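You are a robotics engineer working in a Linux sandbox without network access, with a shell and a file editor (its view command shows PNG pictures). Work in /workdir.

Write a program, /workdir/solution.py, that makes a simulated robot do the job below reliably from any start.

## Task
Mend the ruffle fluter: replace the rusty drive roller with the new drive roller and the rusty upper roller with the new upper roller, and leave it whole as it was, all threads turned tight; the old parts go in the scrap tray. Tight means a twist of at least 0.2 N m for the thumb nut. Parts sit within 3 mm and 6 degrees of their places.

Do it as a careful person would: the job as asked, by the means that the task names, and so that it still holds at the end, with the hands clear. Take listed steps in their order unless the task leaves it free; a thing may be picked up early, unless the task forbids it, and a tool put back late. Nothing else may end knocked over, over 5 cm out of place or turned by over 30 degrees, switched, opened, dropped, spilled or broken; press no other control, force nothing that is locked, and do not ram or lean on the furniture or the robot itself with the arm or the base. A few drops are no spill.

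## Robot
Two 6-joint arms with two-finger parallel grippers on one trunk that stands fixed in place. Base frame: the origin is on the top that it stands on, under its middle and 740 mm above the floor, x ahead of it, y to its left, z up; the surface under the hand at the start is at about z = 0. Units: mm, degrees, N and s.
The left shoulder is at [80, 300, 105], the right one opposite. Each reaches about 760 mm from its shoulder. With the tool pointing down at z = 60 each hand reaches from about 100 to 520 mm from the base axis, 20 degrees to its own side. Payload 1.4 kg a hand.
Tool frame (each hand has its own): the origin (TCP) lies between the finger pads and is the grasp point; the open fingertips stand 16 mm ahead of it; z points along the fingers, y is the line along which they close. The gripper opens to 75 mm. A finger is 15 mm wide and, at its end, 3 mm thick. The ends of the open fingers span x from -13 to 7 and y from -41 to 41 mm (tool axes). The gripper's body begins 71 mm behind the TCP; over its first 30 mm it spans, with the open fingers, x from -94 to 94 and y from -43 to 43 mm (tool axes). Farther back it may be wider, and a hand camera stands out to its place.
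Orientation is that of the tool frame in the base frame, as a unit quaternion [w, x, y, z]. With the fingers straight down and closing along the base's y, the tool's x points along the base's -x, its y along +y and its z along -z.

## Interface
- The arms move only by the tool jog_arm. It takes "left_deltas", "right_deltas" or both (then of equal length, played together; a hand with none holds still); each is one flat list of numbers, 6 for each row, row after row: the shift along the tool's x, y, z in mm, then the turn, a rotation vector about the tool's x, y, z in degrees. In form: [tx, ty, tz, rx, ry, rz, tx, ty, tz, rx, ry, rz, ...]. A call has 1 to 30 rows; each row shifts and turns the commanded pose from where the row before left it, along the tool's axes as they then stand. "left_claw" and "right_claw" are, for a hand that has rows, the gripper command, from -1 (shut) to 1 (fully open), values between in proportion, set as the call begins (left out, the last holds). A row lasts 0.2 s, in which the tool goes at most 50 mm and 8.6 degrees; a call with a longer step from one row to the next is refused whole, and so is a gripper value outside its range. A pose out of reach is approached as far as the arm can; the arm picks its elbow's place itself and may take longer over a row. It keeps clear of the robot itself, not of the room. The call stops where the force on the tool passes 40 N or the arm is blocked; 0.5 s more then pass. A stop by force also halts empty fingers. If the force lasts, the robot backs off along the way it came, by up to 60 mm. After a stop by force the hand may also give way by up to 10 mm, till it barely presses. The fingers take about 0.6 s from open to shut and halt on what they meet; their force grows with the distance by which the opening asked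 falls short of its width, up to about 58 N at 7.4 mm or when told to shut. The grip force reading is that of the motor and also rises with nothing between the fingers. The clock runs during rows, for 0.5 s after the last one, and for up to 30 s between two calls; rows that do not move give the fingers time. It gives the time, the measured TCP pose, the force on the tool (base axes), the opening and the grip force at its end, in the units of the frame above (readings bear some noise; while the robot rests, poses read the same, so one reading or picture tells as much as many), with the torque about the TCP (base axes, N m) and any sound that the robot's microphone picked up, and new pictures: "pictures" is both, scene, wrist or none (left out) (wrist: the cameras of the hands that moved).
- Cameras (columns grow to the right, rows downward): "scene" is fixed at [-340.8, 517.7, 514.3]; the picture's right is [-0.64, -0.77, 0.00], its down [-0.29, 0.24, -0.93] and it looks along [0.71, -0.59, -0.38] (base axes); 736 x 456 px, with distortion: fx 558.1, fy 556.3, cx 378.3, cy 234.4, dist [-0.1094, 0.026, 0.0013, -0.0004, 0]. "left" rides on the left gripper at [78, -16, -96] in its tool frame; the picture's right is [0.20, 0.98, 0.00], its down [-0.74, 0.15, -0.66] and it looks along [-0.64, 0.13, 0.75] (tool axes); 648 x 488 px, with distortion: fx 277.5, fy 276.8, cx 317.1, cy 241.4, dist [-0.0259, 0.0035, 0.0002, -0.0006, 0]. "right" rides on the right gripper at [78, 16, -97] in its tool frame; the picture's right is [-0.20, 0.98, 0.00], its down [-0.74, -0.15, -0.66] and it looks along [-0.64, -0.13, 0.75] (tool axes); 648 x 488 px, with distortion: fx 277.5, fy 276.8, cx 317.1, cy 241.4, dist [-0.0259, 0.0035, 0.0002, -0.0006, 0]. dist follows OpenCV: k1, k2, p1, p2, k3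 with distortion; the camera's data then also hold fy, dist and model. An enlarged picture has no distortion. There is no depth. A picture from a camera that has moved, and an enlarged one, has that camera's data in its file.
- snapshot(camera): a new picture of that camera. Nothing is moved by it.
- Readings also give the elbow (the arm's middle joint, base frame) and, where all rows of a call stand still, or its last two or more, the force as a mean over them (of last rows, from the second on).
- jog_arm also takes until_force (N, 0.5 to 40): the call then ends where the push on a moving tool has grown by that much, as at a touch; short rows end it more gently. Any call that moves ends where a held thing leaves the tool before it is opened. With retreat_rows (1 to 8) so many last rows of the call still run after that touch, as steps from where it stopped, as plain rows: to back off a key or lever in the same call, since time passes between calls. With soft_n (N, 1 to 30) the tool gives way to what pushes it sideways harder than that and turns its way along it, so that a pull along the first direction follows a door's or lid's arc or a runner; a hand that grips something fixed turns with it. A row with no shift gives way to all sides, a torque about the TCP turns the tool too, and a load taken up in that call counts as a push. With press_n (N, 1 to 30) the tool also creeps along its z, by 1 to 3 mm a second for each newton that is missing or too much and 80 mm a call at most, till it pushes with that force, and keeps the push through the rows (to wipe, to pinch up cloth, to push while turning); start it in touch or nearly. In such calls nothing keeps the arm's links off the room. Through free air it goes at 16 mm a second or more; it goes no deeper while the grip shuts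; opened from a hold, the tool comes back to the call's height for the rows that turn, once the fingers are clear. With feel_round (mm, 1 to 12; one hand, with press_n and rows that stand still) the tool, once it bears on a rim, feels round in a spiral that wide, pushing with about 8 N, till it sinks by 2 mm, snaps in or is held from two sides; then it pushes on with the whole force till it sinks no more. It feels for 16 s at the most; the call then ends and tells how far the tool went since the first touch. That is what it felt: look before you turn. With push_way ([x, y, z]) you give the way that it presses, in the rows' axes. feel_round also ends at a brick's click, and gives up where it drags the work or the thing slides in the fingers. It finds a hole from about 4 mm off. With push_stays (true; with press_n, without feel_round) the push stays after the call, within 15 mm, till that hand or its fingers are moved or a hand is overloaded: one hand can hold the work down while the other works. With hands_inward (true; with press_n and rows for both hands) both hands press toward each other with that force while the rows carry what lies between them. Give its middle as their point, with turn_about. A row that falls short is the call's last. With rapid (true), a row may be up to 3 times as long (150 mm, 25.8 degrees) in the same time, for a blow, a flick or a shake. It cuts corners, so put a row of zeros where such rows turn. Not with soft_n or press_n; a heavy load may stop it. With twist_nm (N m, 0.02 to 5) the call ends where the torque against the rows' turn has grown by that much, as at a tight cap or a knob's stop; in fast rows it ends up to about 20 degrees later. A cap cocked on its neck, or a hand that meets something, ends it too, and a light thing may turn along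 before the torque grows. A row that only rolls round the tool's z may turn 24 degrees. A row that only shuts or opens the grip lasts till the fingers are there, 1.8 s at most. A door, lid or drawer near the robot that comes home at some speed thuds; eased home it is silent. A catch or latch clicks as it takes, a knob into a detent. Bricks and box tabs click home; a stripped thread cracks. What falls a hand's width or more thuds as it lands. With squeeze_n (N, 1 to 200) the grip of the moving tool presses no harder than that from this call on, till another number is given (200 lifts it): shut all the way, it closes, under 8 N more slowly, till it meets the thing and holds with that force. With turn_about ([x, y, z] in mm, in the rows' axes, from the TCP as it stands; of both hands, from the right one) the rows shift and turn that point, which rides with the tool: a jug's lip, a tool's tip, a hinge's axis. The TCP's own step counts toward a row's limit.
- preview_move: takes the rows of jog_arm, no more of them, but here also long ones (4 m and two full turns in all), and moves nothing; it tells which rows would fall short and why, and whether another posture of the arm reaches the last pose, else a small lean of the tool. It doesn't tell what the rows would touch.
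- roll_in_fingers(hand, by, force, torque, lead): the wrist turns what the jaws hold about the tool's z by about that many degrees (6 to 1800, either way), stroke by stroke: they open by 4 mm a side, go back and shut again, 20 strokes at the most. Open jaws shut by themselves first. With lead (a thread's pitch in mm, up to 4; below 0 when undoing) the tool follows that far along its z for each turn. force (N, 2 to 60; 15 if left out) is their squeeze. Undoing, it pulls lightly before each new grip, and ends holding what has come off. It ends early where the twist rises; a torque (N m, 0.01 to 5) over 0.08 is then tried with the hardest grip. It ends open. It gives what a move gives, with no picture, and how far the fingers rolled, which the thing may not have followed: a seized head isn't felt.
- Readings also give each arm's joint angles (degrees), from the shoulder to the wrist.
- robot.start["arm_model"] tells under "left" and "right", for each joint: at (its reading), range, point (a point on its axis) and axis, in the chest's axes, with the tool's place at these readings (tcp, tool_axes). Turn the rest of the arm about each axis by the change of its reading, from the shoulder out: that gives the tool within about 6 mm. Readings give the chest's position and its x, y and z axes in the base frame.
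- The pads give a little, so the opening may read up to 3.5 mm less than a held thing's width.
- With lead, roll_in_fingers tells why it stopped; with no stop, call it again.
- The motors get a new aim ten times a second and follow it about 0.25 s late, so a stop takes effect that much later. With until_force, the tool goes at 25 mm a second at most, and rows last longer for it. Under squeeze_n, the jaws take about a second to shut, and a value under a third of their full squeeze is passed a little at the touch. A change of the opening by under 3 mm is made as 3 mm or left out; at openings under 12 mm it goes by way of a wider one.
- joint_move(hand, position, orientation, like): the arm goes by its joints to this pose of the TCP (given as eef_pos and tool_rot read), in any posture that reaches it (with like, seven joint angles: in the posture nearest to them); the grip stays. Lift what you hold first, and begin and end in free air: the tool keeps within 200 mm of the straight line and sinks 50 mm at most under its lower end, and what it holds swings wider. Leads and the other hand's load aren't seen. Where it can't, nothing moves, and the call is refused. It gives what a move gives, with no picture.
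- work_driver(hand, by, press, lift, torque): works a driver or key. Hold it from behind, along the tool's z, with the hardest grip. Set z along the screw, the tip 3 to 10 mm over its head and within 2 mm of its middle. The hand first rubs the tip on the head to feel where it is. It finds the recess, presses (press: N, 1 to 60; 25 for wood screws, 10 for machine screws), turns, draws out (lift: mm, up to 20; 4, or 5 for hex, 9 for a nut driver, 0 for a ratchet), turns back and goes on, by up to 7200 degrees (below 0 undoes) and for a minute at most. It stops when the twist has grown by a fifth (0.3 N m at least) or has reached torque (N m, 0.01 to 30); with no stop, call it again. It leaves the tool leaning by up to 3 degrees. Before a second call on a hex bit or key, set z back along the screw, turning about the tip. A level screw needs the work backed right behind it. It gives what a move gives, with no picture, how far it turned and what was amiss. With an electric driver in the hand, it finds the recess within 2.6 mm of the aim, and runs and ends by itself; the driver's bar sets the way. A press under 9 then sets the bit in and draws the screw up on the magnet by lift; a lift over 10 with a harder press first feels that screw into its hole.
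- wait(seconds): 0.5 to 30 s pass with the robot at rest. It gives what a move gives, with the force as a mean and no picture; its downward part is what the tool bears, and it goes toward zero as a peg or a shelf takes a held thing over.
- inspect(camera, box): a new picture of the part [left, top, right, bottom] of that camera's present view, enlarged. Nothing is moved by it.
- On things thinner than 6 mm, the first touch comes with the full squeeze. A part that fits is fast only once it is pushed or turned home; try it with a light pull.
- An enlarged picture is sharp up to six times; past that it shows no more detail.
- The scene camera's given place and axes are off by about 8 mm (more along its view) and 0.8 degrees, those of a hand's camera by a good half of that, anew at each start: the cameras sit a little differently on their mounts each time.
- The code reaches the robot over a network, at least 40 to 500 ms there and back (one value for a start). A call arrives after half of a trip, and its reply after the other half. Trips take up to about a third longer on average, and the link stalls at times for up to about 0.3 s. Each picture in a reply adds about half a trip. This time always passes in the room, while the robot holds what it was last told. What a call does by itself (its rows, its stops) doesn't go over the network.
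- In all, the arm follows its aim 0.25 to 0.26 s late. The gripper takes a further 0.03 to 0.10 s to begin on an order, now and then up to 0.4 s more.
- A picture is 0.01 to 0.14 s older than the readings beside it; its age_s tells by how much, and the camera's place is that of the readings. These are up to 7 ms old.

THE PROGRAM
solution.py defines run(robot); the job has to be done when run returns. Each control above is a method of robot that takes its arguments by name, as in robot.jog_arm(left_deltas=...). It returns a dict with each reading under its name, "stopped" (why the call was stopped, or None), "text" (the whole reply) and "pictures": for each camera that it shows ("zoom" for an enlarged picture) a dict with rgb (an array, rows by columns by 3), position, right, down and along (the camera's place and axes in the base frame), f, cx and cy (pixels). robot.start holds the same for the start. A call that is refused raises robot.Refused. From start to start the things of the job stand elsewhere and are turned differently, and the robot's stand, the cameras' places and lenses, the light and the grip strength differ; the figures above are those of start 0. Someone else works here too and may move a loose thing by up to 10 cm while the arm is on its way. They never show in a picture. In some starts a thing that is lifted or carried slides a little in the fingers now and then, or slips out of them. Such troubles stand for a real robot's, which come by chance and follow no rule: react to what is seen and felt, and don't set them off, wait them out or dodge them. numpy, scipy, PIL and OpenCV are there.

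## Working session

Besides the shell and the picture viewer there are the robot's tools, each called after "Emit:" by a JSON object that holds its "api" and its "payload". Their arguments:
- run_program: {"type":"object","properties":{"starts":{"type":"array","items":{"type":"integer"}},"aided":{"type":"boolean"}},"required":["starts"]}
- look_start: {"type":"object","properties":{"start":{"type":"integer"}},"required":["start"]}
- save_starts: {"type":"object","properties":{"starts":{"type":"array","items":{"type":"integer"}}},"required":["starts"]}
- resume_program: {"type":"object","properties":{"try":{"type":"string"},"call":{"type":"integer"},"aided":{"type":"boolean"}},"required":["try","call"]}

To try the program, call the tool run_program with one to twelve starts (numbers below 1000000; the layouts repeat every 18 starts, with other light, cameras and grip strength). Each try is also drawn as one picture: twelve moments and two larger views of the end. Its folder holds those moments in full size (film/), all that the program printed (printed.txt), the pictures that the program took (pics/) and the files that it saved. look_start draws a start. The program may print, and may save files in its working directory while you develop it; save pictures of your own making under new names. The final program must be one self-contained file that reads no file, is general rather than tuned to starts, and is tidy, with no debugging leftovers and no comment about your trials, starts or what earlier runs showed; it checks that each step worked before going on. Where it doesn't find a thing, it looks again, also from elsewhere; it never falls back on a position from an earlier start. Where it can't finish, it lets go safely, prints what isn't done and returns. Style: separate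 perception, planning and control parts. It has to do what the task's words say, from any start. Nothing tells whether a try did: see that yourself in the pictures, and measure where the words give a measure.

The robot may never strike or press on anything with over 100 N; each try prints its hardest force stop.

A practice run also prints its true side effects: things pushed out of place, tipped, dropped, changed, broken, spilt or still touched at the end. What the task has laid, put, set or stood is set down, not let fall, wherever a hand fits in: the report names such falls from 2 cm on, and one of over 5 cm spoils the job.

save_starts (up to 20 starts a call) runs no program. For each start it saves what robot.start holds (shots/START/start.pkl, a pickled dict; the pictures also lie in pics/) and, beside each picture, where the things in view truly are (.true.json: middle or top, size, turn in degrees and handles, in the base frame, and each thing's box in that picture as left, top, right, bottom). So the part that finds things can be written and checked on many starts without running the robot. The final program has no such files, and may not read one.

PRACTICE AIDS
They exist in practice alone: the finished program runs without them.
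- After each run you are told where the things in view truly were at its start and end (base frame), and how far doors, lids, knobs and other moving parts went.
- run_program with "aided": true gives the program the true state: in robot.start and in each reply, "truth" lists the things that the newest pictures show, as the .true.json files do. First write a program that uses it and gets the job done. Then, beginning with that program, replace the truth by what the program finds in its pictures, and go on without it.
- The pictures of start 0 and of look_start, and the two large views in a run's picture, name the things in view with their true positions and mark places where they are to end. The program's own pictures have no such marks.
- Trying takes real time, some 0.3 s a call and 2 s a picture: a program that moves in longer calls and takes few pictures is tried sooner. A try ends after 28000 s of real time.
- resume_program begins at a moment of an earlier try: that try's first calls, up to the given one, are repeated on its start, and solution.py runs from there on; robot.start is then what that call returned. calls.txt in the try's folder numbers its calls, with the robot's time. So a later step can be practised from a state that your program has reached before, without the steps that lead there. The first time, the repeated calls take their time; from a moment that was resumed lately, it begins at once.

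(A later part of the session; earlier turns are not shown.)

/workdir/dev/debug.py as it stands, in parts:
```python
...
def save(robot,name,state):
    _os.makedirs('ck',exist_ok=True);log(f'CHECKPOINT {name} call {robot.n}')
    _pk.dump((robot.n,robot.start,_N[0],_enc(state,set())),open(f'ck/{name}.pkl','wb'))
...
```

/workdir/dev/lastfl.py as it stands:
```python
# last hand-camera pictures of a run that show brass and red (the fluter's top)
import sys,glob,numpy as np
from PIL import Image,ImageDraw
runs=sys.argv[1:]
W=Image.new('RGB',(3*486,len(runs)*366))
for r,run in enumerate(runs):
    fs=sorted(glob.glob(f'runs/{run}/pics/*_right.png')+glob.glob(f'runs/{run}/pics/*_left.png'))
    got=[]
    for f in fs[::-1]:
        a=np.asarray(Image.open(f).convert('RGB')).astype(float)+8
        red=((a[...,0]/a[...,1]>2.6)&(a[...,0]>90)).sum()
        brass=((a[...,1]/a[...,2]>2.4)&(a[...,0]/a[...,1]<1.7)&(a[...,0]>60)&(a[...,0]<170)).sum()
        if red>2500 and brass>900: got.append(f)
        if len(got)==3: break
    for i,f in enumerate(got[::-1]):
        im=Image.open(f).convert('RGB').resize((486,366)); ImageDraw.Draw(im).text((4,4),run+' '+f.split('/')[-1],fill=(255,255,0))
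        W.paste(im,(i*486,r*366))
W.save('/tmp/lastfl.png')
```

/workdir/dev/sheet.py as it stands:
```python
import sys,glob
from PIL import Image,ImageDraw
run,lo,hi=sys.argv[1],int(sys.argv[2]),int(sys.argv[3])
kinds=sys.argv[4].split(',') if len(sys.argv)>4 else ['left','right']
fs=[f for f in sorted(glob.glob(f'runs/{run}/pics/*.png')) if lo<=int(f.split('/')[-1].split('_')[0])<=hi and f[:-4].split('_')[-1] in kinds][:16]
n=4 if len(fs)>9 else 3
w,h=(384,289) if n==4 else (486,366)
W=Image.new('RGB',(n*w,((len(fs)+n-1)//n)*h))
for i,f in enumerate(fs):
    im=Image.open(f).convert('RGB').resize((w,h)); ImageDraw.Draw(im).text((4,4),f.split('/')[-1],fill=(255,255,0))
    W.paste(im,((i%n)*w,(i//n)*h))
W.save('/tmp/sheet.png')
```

View /tmp/sheet.png

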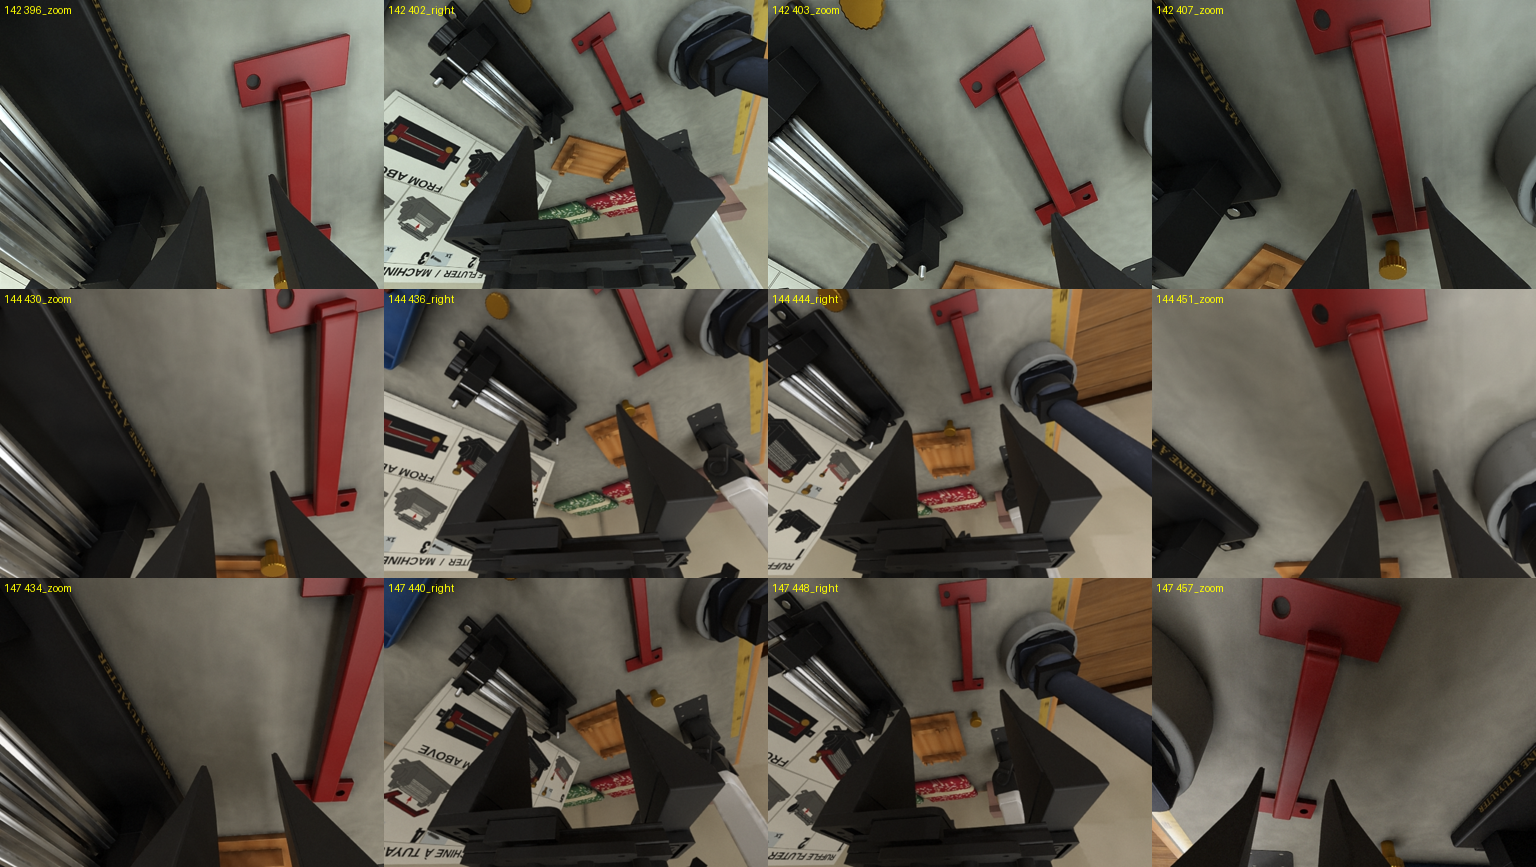

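Emit:
{"api": "run_program", "payload": {"starts": [148,149,150,151,152,153,154,155,156,157,158,159], "aided": false}}

```text
start 148: the program ran to its end; ended at 1094 s after 673 calls; force stops 0; side effects: none; picture: runs/049_start148/film.png
truly, at the start (base frame, mm): new drive roller middle [353.0, 344.0, 35.0], turned 171.0 degrees; new upper roller middle [434.0, 341.0, 35.0], turned 171.0 degrees; fluter yoke middle [310.0, 50.0, 101.0], turned -90.0 degrees; thumb nut middle [289.0, 124.0, 112.0], turned -90.0 degrees; thumb nut middle [331.0, -24.0, 112.0], turned -90.0 degrees; rusty drive roller middle [310.0, 40.0, 52.0], turned 179.0 degrees; rusty upper roller middle [310.0, 50.0, 80.0], turned -177.0 degrees; scrap tray top [310.0, -240.0, 4.0], turned -90.0 degrees; roller cradle middle [393.0, 348.0, 19.0], turned -99.0 degrees; scrap tray middle [310.0, -240.0, 15.0], turned -90.0 degrees; fabric remnant middle [345.0, -560.0, 15.0], turned -93.0 degrees; leaflet middle [616.0, -63.0, 133.0], turned -83.0 degrees; fabric remnant middle [625.0, -560.0, 15.0], turned -87.0 degrees; fabric remnant middle [345.0, 660.0, 15.0], turned -88.0 degrees; fabric remnant middle [625.0, 660.0, 15.0], turned -91.0 degrees
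truly, at the end (base frame, mm): new drive roller middle [310.0, 41.0, 52.0], turned 180.0 degrees; new upper roller middle [310.0, 50.0, 80.0], turned 0.0 degrees; fluter yoke middle [311.0, 51.0, 101.0], turned -90.0 degrees; thumb nut middle [289.0, 124.0, 112.0], turned -137.0 degrees; thumb nut middle [331.0, -24.0, 112.0], turned 164.0 degrees; rusty drive roller middle [285.0, -236.0, 22.0], turned 174.0 degrees; rusty upper roller middle [342.0, -248.0, 18.0], turned -15.0 degrees; scrap tray top [310.0, -240.0, 4.0], turned -90.0 degrees; roller cradle middle [392.0, 348.0, 19.0], turned -99.0 degrees; scrap tray middle [310.0, -240.0, 15.0], turned -90.0 degrees; fabric remnant middle [345.0, -560.0, 15.0], turned -93.0 degrees; notions box middle [80.0, -622.0, 60.0], turned -180.0 degrees; fabric remnant middle [345.0, 660.0, 15.0], turned -88.0 degrees; notions box middle [80.0, 722.0, 60.0], turned 0.0 degrees; fabric remnant middle [625.0, -560.0, 15.0], turned -87.0 degrees
The left thumb nut is tight: the twist reads 0.43 N m.
The right thumb nut is tight: the twist reads 0.44 N m.
The fluter is mended and the rusty rollers are in the scrap tray.

start 149: the program ran to its end; ended at 1162 s after 652 calls; force stops 0; side effects: none; picture: runs/049_start149/film.png
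truly, at the start (base frame, mm): new drive roller middle [223.0, 221.0, 35.0], turned -145.0 degrees; new upper roller middle [284.0, 274.0, 35.0], turned -145.0 degrees; fluter yoke middle [260.0, -50.0, 101.0], turned -90.0 degrees; thumb nut middle [239.0, 24.0, 112.0], turned -90.0 degrees; thumb nut middle [281.0, -124.0, 112.0], turned -90.0 degrees; rusty drive roller middle [260.0, -60.0, 52.0], turned 179.0 degrees; rusty upper roller middle [260.0, -50.0, 80.0], turned -177.0 degrees; scrap tray top [260.0, -340.0, 4.0], turned -90.0 degrees; roller cradle middle [250.0, 251.0, 19.0], turned -55.0 degrees; scrap tray middle [260.0, -340.0, 15.0], turned -90.0 degrees; fabric remnant middle [295.0, 560.0, 15.0], turned -88.0 degrees; leaflet middle [573.0, -31.0, 133.0], turned -104.0 degrees; fabric remnant middle [575.0, 560.0, 15.0], turned -91.0 degrees; fabric remnant middle [295.0, -660.0, 15.0], turned -93.0 degrees; fabric remnant middle [575.0, -660.0, 15.0], turned -87.0 degrees
truly, at the end (base frame, mm): new drive roller middle [260.0, -59.0, 52.0], turned 180.0 degrees; new upper roller middle [260.0, -49.0, 80.0], turned -180.0 degrees; fluter yoke middle [260.0, -51.0, 101.0], turned -90.0 degrees; thumb nut middle [239.0, 24.0, 112.0], turned -71.0 degrees; thumb nut middle [281.0, -124.0, 112.0], turned -124.0 degrees; rusty drive roller middle [231.0, -342.0, 22.0], turned -177.0 degrees; rusty upper roller middle [287.0, -354.0, 18.0], turned -16.0 degrees; scrap tray top [260.0, -340.0, 4.0], turned -90.0 degrees; scrap tray middle [260.0, -340.0, 15.0], turned -90.0 degrees; roller cradle middle [249.0, 250.0, 19.0], turned -56.0 degrees; fabric remnant middle [295.0, 560.0, 15.0], turned -88.0 degrees; fabric remnant middle [295.0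, -660.0, 15.0], turned -93.0 degrees; notions box middle [30.0, 622.0, 60.0], turned 0.0 degrees; fabric remnant middle [575.0, 560.0, 15.0], turned -91.0 degrees; notions box middle [30.0, -722.0, 60.0], turned -180.0 degrees; fabric remnant middle [575.0, -660.0, 15.0], turned -87.0 degrees
The left thumb nut is tight: the twist reads 0.44 N m.
The right thumb nut is tight: the twist reads 0.50 N m.
The fluter is mended and the rusty rollers are in the scrap tray.

start 150: the program ran to its end; ended at 1078 s after 656 calls; force stops 0; side effects: none; picture: runs/049_start150/film.png
truly, at the start (base frame, mm): new drive roller middle [290.0, 249.0, 35.0], turned -167.0 degrees; new upper roller middle [366.0, 277.0, 35.0], turned -167.0 degrees; fluter yoke middle [310.0, 0.0, 101.0], turned -90.0 degrees; thumb nut middle [289.0, 74.0, 112.0], turned -90.0 degrees; thumb nut middle [331.0, -74.0, 112.0], turned -90.0 degrees; rusty drive roller middle [310.0, -10.0, 52.0], turned 179.0 degrees; rusty upper roller middle [310.0, 0.0, 80.0], turned -177.0 degrees; scrap tray top [310.0, -290.0, 4.0], turned -90.0 degrees; roller cradle middle [326.0, 268.0, 19.0], turned -77.0 degrees; scrap tray middle [310.0, -290.0, 15.0], turned -90.0 degrees; leaflet middle [559.0, 47.0, 133.0], turned -95.0 degrees; fabric remnant middle [345.0, 610.0, 15.0], turned -88.0 degrees; fabric remnant middle [345.0, -610.0, 15.0], turned -93.0 degrees; fabric remnant middle [625.0, 610.0, 15.0], turned -91.0 degrees; fabric remnant middle [625.0, -610.0, 15.0], turned -87.0 degrees
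truly, at the end (base frame, mm): new drive roller middle [310.0, -9.0, 52.0], turned -180.0 degrees; new upper roller middle [310.0, 1.0, 80.0], turned -180.0 degrees; fluter yoke middle [309.0, -1.0, 101.0], turned -90.0 degrees; thumb nut middle [289.0, 74.0, 112.0], turned -123.0 degrees; rusty drive roller middle [280.0, -285.0, 22.0], turned 175.0 degrees; rusty upper roller middle [340.0, -300.0, 18.0], turned 165.0 degrees; scrap tray top [310.0, -290.0, 4.0], turned -90.0 degrees; scrap tray middle [310.0, -290.0, 15.0], turned -90.0 degrees; roller cradle middle [326.0, 268.0, 19.0], turned -77.0 degrees; fabric remnant middle [345.0, 610.0, 15.0], turned -88.0 degrees; fabric remnant middle [345.0, -610.0, 15.0], turned -93.0 degrees; notions box middle [80.0, 672.0, 60.0], turned 0.0 degrees; notions box middle [80.0, -672.0, 60.0], turned -180.0 degrees; fabric remnant middle [625.0, -610.0, 15.0], turned -87.0 degrees; fabric remnant middle [625.0, 610.0, 15.0], turned -91.0 degrees
Trying again: the rusty drive roller is not where it was.
The left thumb nut is tight: the twist reads 0.42 N m.
The right thumb nut is tight: the twist reads 0.42 N m.
The fluter is mended and the rusty rollers are in the scrap tray.

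start 151: the program ran to its end; ended at 1132 s after 656 calls; force stops 0; side effects: none; picture: runs/049_start151/film.png
truly, at the start (base frame, mm): new drive roller middle [225.0, 270.0, 35.0], turned -145.0 degrees; new upper roller middle [285.0, 324.0, 35.0], turned -145.0 degrees; fluter yoke middle [260.0, 0.0, 101.0], turned -90.0 degrees; thumb nut middle [239.0, 74.0, 112.0], turned -90.0 degrees; rusty drive roller middle [260.0, -10.0, 52.0], turned 179.0 degrees; rusty upper roller middle [260.0, 0.0, 80.0], turned -177.0 degrees; scrap tray top [260.0, -290.0, 4.0], turned -90.0 degrees; roller cradle middle [252.0, 300.0, 19.0], turned -55.0 degrees; scrap tray middle [260.0, -290.0, 15.0], turned -90.0 degrees; leaflet middle [539.0, 108.0, 133.0], turned -91.0 degrees; fabric remnant middle [295.0, 610.0, 15.0], turned -88.0 degrees; fabric remnant middle [295.0, -610.0, 15.0], turned -93.0 degrees; fabric remnant middle [575.0, -610.0, 15.0], turned -87.0 degrees; fabric remnant middle [575.0, 610.0, 15.0], turned -91.0 degrees
truly, at the end (base frame, mm): new drive roller middle [260.0, -9.0, 52.0], turned -180.0 degrees; new upper roller middle [260.0, 1.0, 80.0], turned -180.0 degrees; fluter yoke middle [260.0, 0.0, 101.0], turned -91.0 degrees; thumb nut middle [239.0, 74.0, 112.0], turned -104.0 degrees; thumb nut middle [281.0, -74.0, 112.0], turned -125.0 degrees; rusty drive roller middle [225.0, -282.0, 22.0], turned -24.0 degrees; rusty upper roller middle [293.0, -301.0, 18.0], turned 165.0 degrees; scrap tray top [260.0, -290.0, 4.0], turned -90.0 degrees; roller cradle middle [251.0, 300.0, 19.0], turned -56.0 degrees; scrap tray middle [260.0, -290.0, 15.0], turned -90.0 degrees; fabric remnant middle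 [295.0, -610.0, 15.0], turned -93.0 degrees; fabric remnant middle [295.0, 610.0, 15.0], turned -88.0 degrees; notions box middle [30.0, 672.0, 60.0], turned 0.0 degrees; notions box middle [30.0, -672.0, 60.0], turned -180.0 degrees; fabric remnant middle [575.0, -610.0, 15.0], turned -87.0 degrees; leaflet middle [539.0, 108.0, 133.0], turned -91.0 degrees
The left thumb nut is tight: the twist reads 0.42 N m.
The right thumb nut is tight: the twist reads 0.45 N m.
The fluter is mended and the rusty rollers are in the scrap tray.

start 152: the program ran to its end; ended at 1245 s after 738 calls; force stops 0; side effects: none; picture: runs/049_start152/film.png
truly, at the start (base frame, mm): new drive roller middle [246.0, 302.0, 35.0], turned 168.0 degrees; new upper roller middle [327.0, 294.0, 35.0], turned 168.0 degrees; fluter yoke middle [310.0, 0.0, 101.0], turned -90.0 degrees; thumb nut middle [289.0, 74.0, 112.0], turned -90.0 degrees; rusty drive roller middle [310.0, -10.0, 52.0], turned 179.0 degrees; rusty upper roller middle [310.0, 0.0, 80.0], turned -177.0 degrees; scrap tray top [310.0, -290.0, 4.0], turned -90.0 degrees; scrap tray middle [310.0, -290.0, 15.0], turned -90.0 degrees; roller cradle middle [287.0, 303.0, 19.0], turned -102.0 degrees; leaflet middle [591.0, -121.0, 133.0], turned -103.0 degrees; fabric remnant middle [345.0, 610.0, 15.0], turned -88.0 degrees; fabric remnant middle [345.0, -610.0, 15.0], turned -93.0 degrees; fabric remnant middle [625.0, 610.0, 15.0], turned -91.0 degrees; fabric remnant middle [625.0, -610.0, 15.0], turned -87.0 degrees
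truly, at the end (base frame, mm): new drive roller middle [310.0, -10.0, 52.0], turned 180.0 degrees; new upper roller middle [310.0, 1.0, 80.0], turned 0.0 degrees; fluter yoke middle [310.0, 1.0, 101.0], turned -90.0 degrees; thumb nut middle [289.0, 74.0, 112.0], turned -71.0 degrees; thumb nut middle [331.0, -74.0, 112.0], turned 172.0 degrees; rusty drive roller middle [283.0, -286.0, 22.0], turned 174.0 degrees; rusty upper roller middle [342.0, -299.0, 18.0], turned 165.0 degrees; scrap tray top [310.0, -290.0, 4.0], turned -90.0 degrees; roller cradle middle [285.0, 303.0, 19.0], turned -102.0 degrees; scrap tray middle [310.0, -290.0, 15.0], turned -90.0 degrees; fabric remnant middle [345.0, -610.0, 15.0], turned -93.0 degrees; fabric remnant middle [345.0, 610.0, 15.0], turned -88.0 degrees; notions box middle [80.0, 672.0, 60.0], turned 0.0 degrees; notions box middle [80.0, -672.0, 60.0], turned -180.0 degrees; leaflet middle [591.0, -121.0, 133.0], turned -103.0 degrees
The left thumb nut is tight: the twist reads 0.36 N m.
The right thumb nut is tight: the twist reads 0.43 N m.
The fluter is mended and the rusty rollers are in the scrap tray.

start 153: the program ran to its end; ended at 1350 s after 720 calls; force stops 0; side effects: none; picture: runs/049_start153/film.png
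truly, at the start (base frame, mm): new drive roller middle [205.0, 201.0, 35.0], turned -156.0 degrees; new upper roller middle [274.0, 242.0, 35.0], turned -156.0 degrees; fluter yoke middle [310.0, 0.0, 101.0], turned -90.0 degrees; thumb nut middle [289.0, 74.0, 112.0], turned -90.0 degrees; thumb nut middle [331.0, -74.0, 112.0], turned -90.0 degrees; rusty drive roller middle [310.0, -10.0, 52.0], turned 179.0 degrees; rusty upper roller middle [310.0, 0.0, 80.0], turned -177.0 degrees; scrap tray middle [310.0, -290.0, 15.0], turned -90.0 degrees; roller cradle middle [237.0, 226.0, 19.0], turned -66.0 degrees; leaflet middle [567.0, 99.0, 133.0], turned -79.0 degrees; fabric remnant middle [345.0, 610.0, 15.0], turned -88.0 degrees; fabric remnant middle [345.0, -610.0, 15.0], turned -93.0 degrees; fabric remnant middle [625.0, 610.0, 15.0], turned -91.0 degrees; fabric remnant middle [625.0, -610.0, 15.0], turned -87.0 degrees
truly, at the end (base frame, mm): new drive roller middle [310.0, -10.0, 52.0], turned 180.0 degrees; new upper roller middle [310.0, 1.0, 80.0], turned 180.0 degrees; fluter yoke middle [309.0, 0.0, 101.0], turned -90.0 degrees; thumb nut middle [289.0, 74.0, 112.0], turned -114.0 degrees; thumb nut middle [331.0, -74.0, 112.0], turned -118.0 degrees; rusty drive roller middle [283.0, -287.0, 22.0], turned 174.0 degrees; rusty upper roller middle [342.0, -299.0, 18.0], turned 165.0 degrees; scrap tray top [310.0, -290.0, 4.0], turned -90.0 degrees; scrap tray middle [310.0, -290.0, 15.0], turned -90.0 degrees; roller cradle middle [237.0, 226.0, 19.0], turned -66.0 degrees; fabric remnant middle [345.0, 610.0, 15.0], turned -88.0 degrees; fabric remnant middle [345.0, -610.0, 15.0], turned -93.0 degrees; notions box middle [80.0, -672.0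, 60.0], turned -180.0 degrees; notions box middle [80.0, 672.0, 60.0], turned 0.0 degrees; leaflet middle [567.0, 99.0, 133.0], turned -79.0 degrees; fabric remnant middle [625.0, 610.0, 15.0], turned -91.0 degrees
Trying again: the left thumb nut is not where it was.
The left thumb nut is tight: the twist reads 0.44 N m.
The right thumb nut is tight: the twist reads 0.42 N m.
The fluter is mended and the rusty rollers are in the scrap tray.

start 154: the program ran to its end; ended at 1508 s after 675 calls; force stops 0; side effects: none; picture: runs/049_start154/film.png
truly, at the start (base frame, mm): new drive roller middle [274.0, 308.0, 35.0], turned 180.0 degrees; new upper roller middle [354.0, 317.0, 35.0], turned 180.0 degrees; fluter yoke middle [260.0, 50.0, 101.0], turned -90.0 degrees; thumb nut middle [239.0, 124.0, 112.0], turned -90.0 degrees; thumb nut middle [281.0, -24.0, 112.0], turned -90.0 degrees; rusty drive roller middle [260.0, 40.0, 52.0], turned 179.0 degrees; rusty upper roller middle [260.0, 50.0, 80.0], turned -177.0 degrees; scrap tray top [260.0, -240.0, 4.0], turned -90.0 degrees; roller cradle middle [313.0, 317.0, 19.0], turned -90.0 degrees; scrap tray middle [260.0, -240.0, 15.0], turned -90.0 degrees; leaflet middle [551.0, 125.0, 133.0], turned -95.0 degrees; fabric remnant middle [295.0, -560.0, 15.0], turned -93.0 degrees; fabric remnant middle [575.0, -560.0, 15.0], turned -87.0 degrees; fabric remnant middle [295.0, 660.0, 15.0], turned -88.0 degrees; fabric remnant middle [575.0, 660.0, 15.0], turned -91.0 degrees
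truly, at the end (base frame, mm): new drive roller middle [260.0, 41.0, 52.0], turned 180.0 degrees; new upper roller middle [260.0, 50.0, 80.0], turned 0.0 degrees; fluter yoke middle [260.0, 50.0, 101.0], turned -90.0 degrees; thumb nut middle [239.0, 124.0, 112.0], turned -125.0 degrees; thumb nut middle [281.0, -24.0, 112.0], turned -143.0 degrees; rusty drive roller middle [227.0, -236.0, 22.0], turned -28.0 degrees; rusty upper roller middle [289.0, -251.0, 18.0], turned -16.0 degrees; scrap tray top [260.0, -240.0, 4.0], turned -90.0 degrees; roller cradle middle [312.0, 317.0, 19.0], turned -90.0 degrees; scrap tray middle [260.0, -240.0, 15.0], turned -90.0 degrees; fabric remnant middle [295.0, -560.0, 15.0], turned -93.0 degrees; fabric remnant middle [295.0, 660.0, 15.0], turned -88.0 degrees; notions box middle [30.0, -622.0, 60.0], turned -180.0 degrees; fabric remnant middle [575.0, -560.0, 15.0], turned -87.0 degrees; leaflet middle [551.0, 125.0, 133.0], turned -95.0 degrees; fabric remnant middle [575.0, 660.0, 15.0], turned -91.0 degrees
The left thumb nut is tight: the twist reads 0.42 N m.
The right thumb nut is tight: the twist reads 0.43 N m.
The fluter is mended and the rusty rollers are in the scrap tray.

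start 155: the program ran to its end; ended at 1159 s after 708 calls; force stops 0; side effects: none; picture: runs/049_start155/film.png
truly, at the start (base frame, mm): new drive roller middle [268.0, 269.0, 35.0], turned 173.0 degrees; new upper roller middle [349.0, 269.0, 35.0], turned 173.0 degrees; fluter yoke middle [310.0, 0.0, 101.0], turned -90.0 degrees; thumb nut middle [289.0, 74.0, 112.0], turned -90.0 degrees; thumb nut middle [331.0, -74.0, 112.0], turned -90.0 degrees; rusty drive roller middle [310.0, -10.0, 52.0], turned 179.0 degrees; rusty upper roller middle [310.0, 0.0, 80.0], turned -177.0 degrees; scrap tray top [310.0, -290.0, 4.0], turned -90.0 degrees; roller cradle middle [308.0, 274.0, 19.0], turned -97.0 degrees; scrap tray middle [310.0, -290.0, 15.0], turned -90.0 degrees; leaflet middle [623.0, -44.0, 133.0], turned -103.0 degrees; fabric remnant middle [345.0, 610.0, 15.0], turned -88.0 degrees; fabric remnant middle [345.0, -610.0, 15.0], turned -93.0 degrees; fabric remnant middle [625.0, -610.0, 15.0], turned -87.0 degrees; fabric remnant middle [625.0, 610.0, 15.0], turned -91.0 degrees
truly, at the end (base frame, mm): new drive roller middle [310.0, -10.0, 52.0], turned 180.0 degrees; new upper roller middle [310.0, 1.0, 80.0], turned 0.0 degrees; fluter yoke middle [309.0, 0.0, 101.0], turned -90.0 degrees; thumb nut middle [289.0, 74.0, 112.0], turned -41.0 degrees; thumb nut middle [331.0, -74.0, 112.0], turned -75.0 degrees; rusty drive roller middle [285.0, -286.0, 22.0], turned 174.0 degrees; rusty upper roller middle [346.0, -299.0, 18.0], turned 165.0 degrees; scrap tray top [310.0, -290.0, 4.0], turned -90.0 degrees; scrap tray middle [310.0, -290.0, 15.0], turned -90.0 degrees; roller cradle middle [308.0, 274.0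, 19.0], turned -97.0 degrees; fabric remnant middle [345.0, -610.0, 15.0], turned -93.0 degrees; fabric remnant middle [345.0, 610.0, 15.0], turned -88.0 degrees; notions box middle [80.0, 672.0, 60.0], turned 0.0 degrees; notions box middle [80.0, -672.0, 60.0], turned -180.0 degrees; fabric remnant middle [625.0, -610.0, 15.0], turned -87.0 degrees
The left thumb nut is tight: the twist reads 0.42 N m.
The right thumb nut is tight: the twist reads 0.43 N m.
The fluter is mended and the rusty rollers are in the scrap tray.

start 156: the program ran to its end; ended at 1587 s after 751 calls; force stops 0; side effects: none; picture: runs/049_start156/film.png
truly, at the start (base frame, mm): new drive roller middle [252.0, 326.0, 35.0], turned 169.0 degrees; new upper roller middle [333.0, 321.0, 35.0], turned 169.0 degrees; fluter yoke middle [260.0, 50.0, 101.0], turned -90.0 degrees; thumb nut middle [239.0, 124.0, 112.0], turned -90.0 degrees; thumb nut middle [281.0, -24.0, 112.0], turned -90.0 degrees; rusty drive roller middle [260.0, 40.0, 52.0], turned 179.0 degrees; rusty upper roller middle [260.0, 50.0, 80.0], turned -177.0 degrees; roller cradle middle [293.0, 328.0, 19.0], turned -101.0 degrees; scrap tray middle [260.0, -240.0, 15.0], turned -90.0 degrees; leaflet middle [576.0, 114.0, 133.0], turned -95.0 degrees; fabric remnant middle [295.0, -560.0, 15.0], turned -93.0 degrees; fabric remnant middle [575.0, -560.0, 15.0], turned -87.0 degrees; fabric remnant middle [295.0, 660.0, 15.0], turned -88.0 degrees; fabric remnant middle [575.0, 660.0, 15.0], turned -91.0 degrees
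truly, at the end (base frame, mm): new drive roller middle [260.0, 41.0, 52.0], turned 180.0 degrees; new upper roller middle [260.0, 51.0, 80.0], turned 0.0 degrees; fluter yoke middle [260.0, 50.0, 101.0], turned -90.0 degrees; thumb nut middle [239.0, 124.0, 112.0], turned -122.0 degrees; thumb nut middle [281.0, -24.0, 112.0], turned 28.0 degrees; rusty drive roller middle [234.0, -236.0, 22.0], turned 174.0 degrees; rusty upper roller middle [291.0, -251.0, 18.0], turned 165.0 degrees; scrap tray top [260.0, -240.0, 4.0], turned -90.0 degrees; roller cradle middle [291.0, 329.0, 19.0], turned -101.0 degrees; scrap tray middle [260.0, -240.0, 15.0], turned -90.0 degrees; fabric remnant middle [295.0, -560.0, 15.0], turned -93.0 degrees; fabric remnant middle [295.0, 660.0, 15.0], turned -88.0 degrees; notions box middle [30.0, -622.0, 60.0], turned -180.0 degrees; fabric remnant middle [575.0, -560.0, 15.0], turned -87.0 degrees; notions box middle [30.0, 722.0, 60.0], turned 0.0 degrees; leaflet middle [576.0, 114.0, 133.0], turned -95.0 degrees
Trying again: a part slipped from the left hand.
The left thumb nut is tight: the twist reads 0.44 N m.
Trying again: a part slipped from the right hand.
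Trying again: the right thumb nut is not where it was.
The right thumb nut is tight: the twist reads 0.42 N m.
The fluter is mended and the rusty rollers are in the scrap tray.

start 157: the program ran to its end; ended at 1166 s after 630 calls; force stops 0; side effects: none; picture: runs/049_start157/film.png
truly, at the start (base frame, mm): new drive roller middle [256.0, 240.0, 35.0], turned -159.0 degrees; new upper roller middle [327.0, 277.0, 35.0], turned -159.0 degrees; fluter yoke middle [310.0, 0.0, 101.0], turned -90.0 degrees; thumb nut middle [289.0, 74.0, 112.0], turned -90.0 degrees; thumb nut middle [331.0, -74.0, 112.0], turned -90.0 degrees; rusty drive roller middle [310.0, -10.0, 52.0], turned 179.0 degrees; rusty upper roller middle [310.0, 0.0, 80.0], turned -177.0 degrees; scrap tray top [310.0, -290.0, 4.0], turned -90.0 degrees; scrap tray middle [310.0, -290.0, 15.0], turned -90.0 degrees; roller cradle middle [289.0, 263.0, 19.0], turned -69.0 degrees; leaflet middle [605.0, 92.0, 133.0], turned -84.0 degrees; fabric remnant middle [345.0, 610.0, 15.0], turned -88.0 degrees; fabric remnant middle [345.0, -610.0, 15.0], turned -93.0 degrees; fabric remnant middle [625.0, 610.0, 15.0], turned -91.0 degrees; fabric remnant middle [625.0, -610.0, 15.0], turned -87.0 degrees
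truly, at the end (base frame, mm): new drive roller middle [310.0, -10.0, 52.0], turned -180.0 degrees; new upper roller middle [310.0, 1.0, 80.0], turned -180.0 degrees; fluter yoke middle [310.0, 1.0, 101.0], turned -90.0 degrees; thumb nut middle [289.0, 74.0, 112.0], turned -135.0 degrees; thumb nut middle [331.0, -74.0, 112.0], turned -71.0 degrees; rusty drive roller middle [273.0, -282.0, 22.0], turned -23.0 degrees; rusty upper roller middle [340.0, -301.0, 18.0], turned 164.0 degrees; scrap tray top [310.0, -290.0, 4.0], turned -90.0 degrees; scrap tray middle [310.0, -290.0, 15.0], turned -90.0 degrees; roller cradle middle [288.0, 263.0, 19.0], turned -69.0 degrees; fabric remnant middle [345.0, -610.0, 15.0], turned -93.0 degrees; fabric remnant middle [345.0, 610.0, 15.0], turned -88.0 degrees; notions box middle [80.0, -672.0, 60.0], turned -180.0 degrees; notions box middle [80.0, 672.0, 60.0], turned 0.0 degrees; fabric remnant middle [625.0, 610.0, 15.0], turned -91.0 degrees; fabric remnant middle [625.0, -610.0, 15.0], turned -87.0 degrees
The left thumb nut is tight: the twist reads 0.42 N m.
The right thumb nut is tight: the twist reads 0.44 N m.
The fluter is mended and the rusty rollers are in the scrap tray.

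start 158: the program ran to its end; ended at 1120 s after 688 calls; force stops 0; side effects: none; picture: runs/049_start158/film.png
truly, at the start (base frame, mm): new drive roller middle [253.0, 248.0, 35.0], turned 163.0 degrees; new upper roller middle [333.0, 234.0, 35.0], turned 163.0 degrees; fluter yoke middle [310.0, 0.0, 101.0], turned -90.0 degrees; thumb nut middle [289.0, 74.0, 112.0], turned -90.0 degrees; thumb nut middle [331.0, -74.0, 112.0], turned -90.0 degrees; rusty drive roller middle [310.0, -10.0, 52.0], turned 179.0 degrees; rusty upper roller middle [310.0, 0.0, 80.0], turned -177.0 degrees; scrap tray top [310.0, -290.0, 4.0], turned -90.0 degrees; scrap tray middle [310.0, -290.0, 15.0], turned -90.0 degrees; roller cradle middle [294.0, 246.0, 19.0], turned -107.0 degrees; fabric remnant middle [345.0, 610.0, 15.0], turned -88.0 degrees; fabric remnant middle [345.0, -610.0, 15.0], turned -93.0 degrees; leaflet middle [601.0, 17.0, 133.0], turned -100.0 degrees; fabric remnant middle [625.0, 610.0, 15.0], turned -91.0 degrees; fabric remnant middle [625.0, -610.0, 15.0], turned -87.0 degrees
truly, at the end (base frame, mm): new drive roller middle [310.0, -9.0, 52.0], turned 180.0 degrees; new upper roller middle [310.0, 0.0, 80.0], turned 0.0 degrees; fluter yoke middle [310.0, 1.0, 101.0], turned -90.0 degrees; thumb nut middle [289.0, 74.0, 112.0], turned 173.0 degrees; thumb nut middle [331.0, -74.0, 112.0], turned -126.0 degrees; rusty drive roller middle [273.0, -281.0, 22.0], turned -24.0 degrees; rusty upper roller middle [341.0, -297.0, 18.0], turned -15.0 degrees; scrap tray top [310.0, -290.0, 4.0], turned -90.0 degrees; scrap tray middle [310.0, -290.0, 15.0], turned -90.0 degrees; roller cradle middle [293.0, 246.0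, 19.0], turned -107.0 degrees; fabric remnant middle [345.0, -610.0, 15.0], turned -93.0 degrees; fabric remnant middle [345.0, 610.0, 15.0], turned -88.0 degrees; notions box middle [80.0, 672.0, 60.0], turned 0.0 degrees; notions box middle [80.0, -672.0, 60.0], turned -180.0 degrees; fabric remnant middle [625.0, -610.0, 15.0], turned -87.0 degrees
The left thumb nut is tight: the twist reads 0.45 N m.
The right thumb nut is tight: the twist reads 0.44 N m.
The fluter is mended and the rusty rollers are in the scrap tray.

start 159: the program ran to its end; ended at 1073 s after 664 calls; force stops 0; side effects: none; picture: runs/049_start159/film.png
truly, at the start (base frame, mm): new drive roller middle [269.0, 290.0, 35.0], turned -175.0 degrees; new upper roller middle [348.0, 307.0, 35.0], turned -175.0 degrees; fluter yoke middle [310.0, 50.0, 101.0], turned -90.0 degrees; thumb nut middle [289.0, 124.0, 112.0], turned -90.0 degrees; thumb nut middle [331.0, -24.0, 112.0], turned -90.0 degrees; rusty drive roller middle [310.0, 40.0, 52.0], turned 179.0 degrees; rusty upper roller middle [310.0, 50.0, 80.0], turned -177.0 degrees; roller cradle middle [308.0, 304.0, 19.0], turned -85.0 degrees; scrap tray middle [310.0, -240.0, 15.0], turned -90.0 degrees; leaflet middle [584.0, -74.0, 133.0], turned -75.0 degrees; fabric remnant middle [345.0, -560.0, 15.0], turned -93.0 degrees; fabric remnant middle [625.0, -560.0, 15.0], turned -87.0 degrees; fabric remnant middle [345.0, 660.0, 15.0], turned -88.0 degrees; fabric remnant middle [625.0, 660.0, 15.0], turned -91.0 degrees
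truly, at the end (base frame, mm): new drive roller middle [310.0, 41.0, 52.0], turned -180.0 degrees; new upper roller middle [310.0, 51.0, 80.0], turned 180.0 degrees; fluter yoke middle [310.0, 51.0, 101.0], turned -90.0 degrees; thumb nut middle [289.0, 124.0, 112.0], turned -137.0 degrees; thumb nut middle [331.0, -24.0, 112.0], turned 160.0 degrees; rusty drive roller middle [281.0, -235.0, 22.0], turned -176.0 degrees; rusty upper roller middle [339.0, -248.0, 18.0], turned -15.0 degrees; scrap tray top [310.0, -240.0, 4.0], turned -90.0 degrees; roller cradle middle [306.0, 303.0, 19.0], turned -85.0 degrees; scrap tray middle [310.0, -240.0, 15.0], turned -90.0 degrees; fabric remnant middle [345.0, -560.0, 15.0], turned -93.0 degrees; fabric remnant middle [345.0, 660.0, 15.0], turned -88.0 degrees; notions box middle [80.0, -622.0, 60.0], turned -180.0 degrees; notions box middle [80.0, 722.0, 60.0], turned 0.0 degrees; fabric remnant middle [625.0, -560.0, 15.0], turned -87.0 degrees; leaflet middle [584.0, -74.0, 133.0], turned -75.0 degrees
The left thumb nut is tight: the twist reads 0.44 N m.
The right thumb nut is tight: the twist reads 0.42 N m.
The fluter is mended and the rusty rollers are in the scrap tray.
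```

```bash
cd /workdir; python3 dev/lastfl.py 049_start150 049_start152; ls runs/049_start156/pics/*.png | awk -F/ '{print $NF}' | grep -v zoom | sed 's/.png//; s/_right/R/; s/_left/L/' | tr '\n' ' '
```

```text
000L 000R 000_scene 007L 010L 013L 017R 020R 023R 027R 032R 039L 048R 055L 067L 075L 078L 085L 108L 130L 173R 176R 183R 205R 226R 264L 267L 278L 288R 291R 311R 314R 347L 363L 379L 395L 410L 420L 424L 436L 441L 455L 475L 495L 506L 544L 564L 572R 590R 614R 628L 637L 650L 663L 683L 703L 723L 740L 778L 783R 790R 795R 803L 
```

View /tmp/lastfl.png

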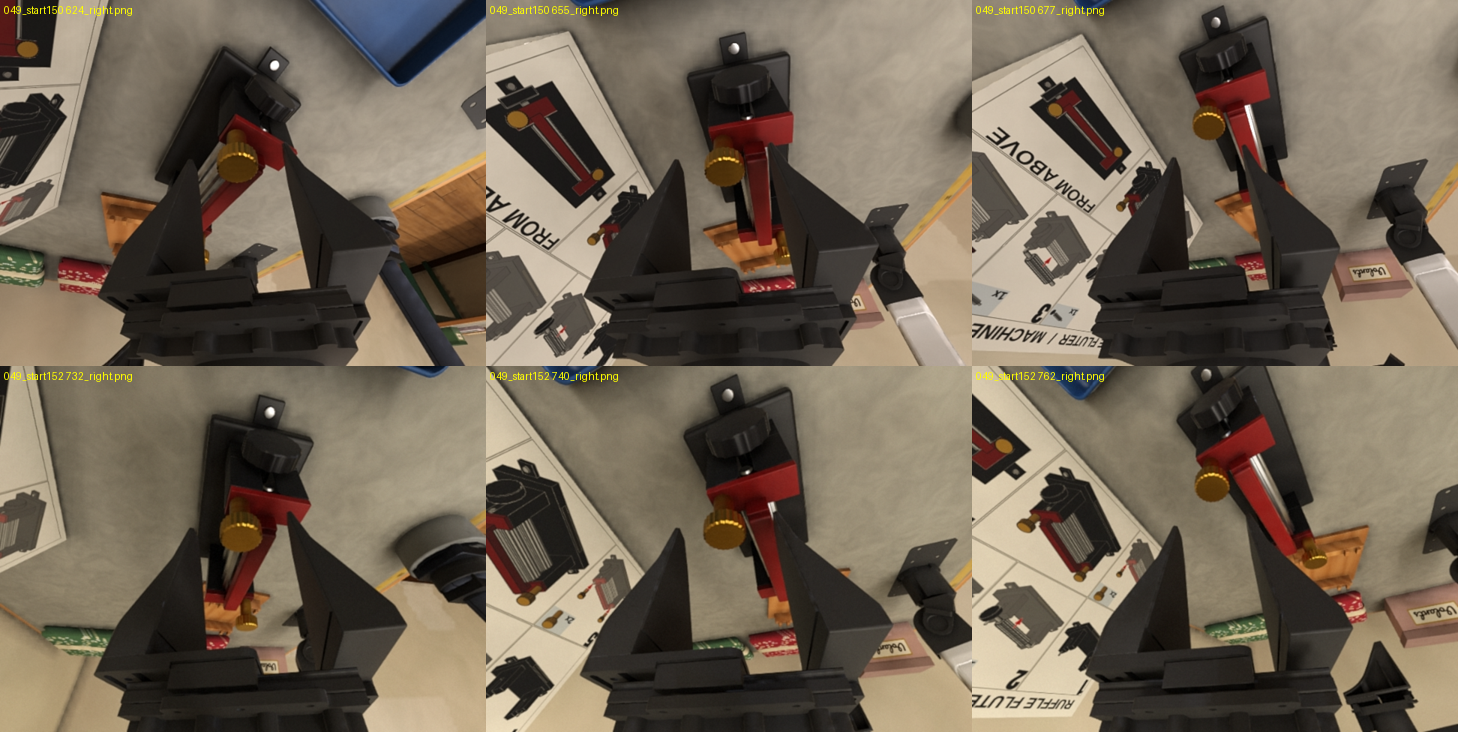

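```bash
cd /workdir; python3 - <<'E'
from PIL import Image,ImageDraw
run='049_start156'
fs='055_left 067_left 075_left 078_left 410_left 420_left 424_left 436_left 441_left 564_left 572_right 590_right 614_right 628_left 637_left 778_left'.split()
W=Image.new('RGB',(4*384,4*289))
for i,f in enumerate(fs):
    im=Image.open(f'runs/{run}/pics/{f}.png').convert('RGB').resize((384,289)); ImageDraw.Draw(im).text((4,4),f,fill=(255,255,0))
    W.paste(im,((i%4)*384,(i//4)*289))
W.save('/tmp/sheet.png')
E
```

```text
(no output)
```

View /tmp/sheet.png

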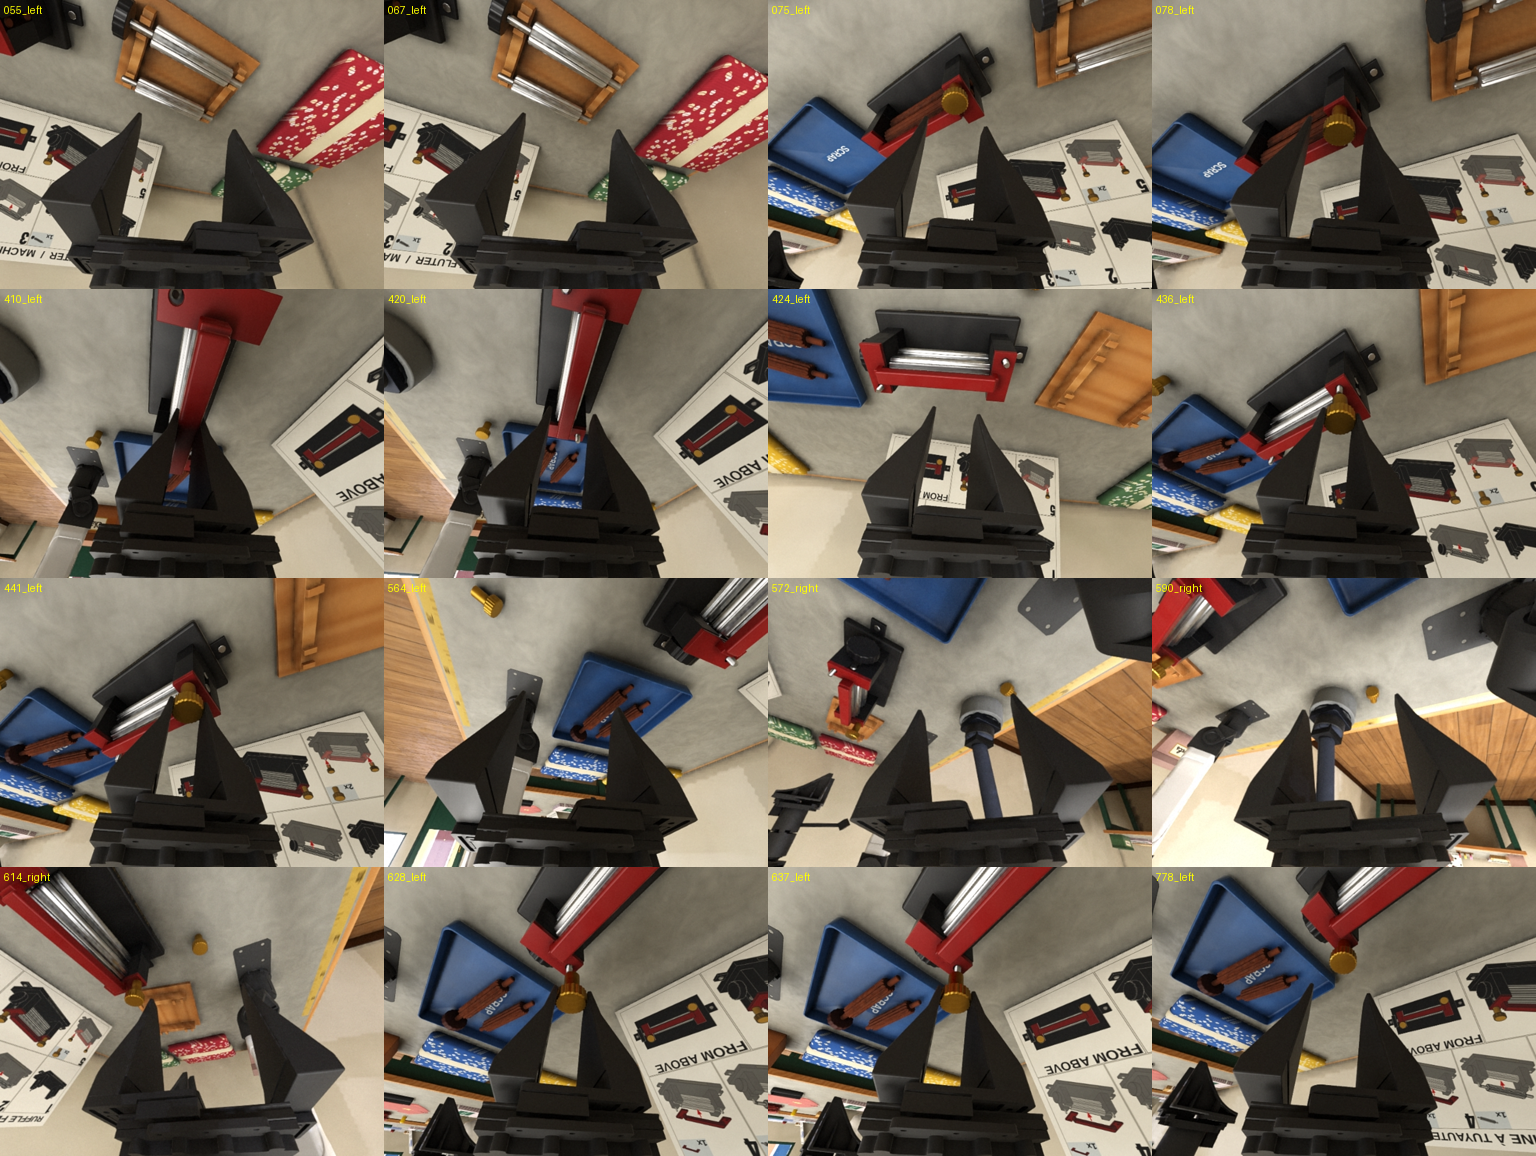

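```bash
cd /workdir; python3 dev/sheet.py 049_start156 128 400; ls runs/049_start156/pics/*.png | awk -F/ '{print $NF}' | awk -F_ '$1>=128 && $1<=290' | sed 's/.png//; s/_zoom/z/; s/_right/R/; s/_left/L/' | tr '\n' ' '
```

```text
130L 131z 160z 168z 173R 174z 176R 177z 183R 185z 205R 206z 226R 227z 252z 259z 264L 265z 267L 268z 278L 279z 280z 281z 283z 288R 289z 
```

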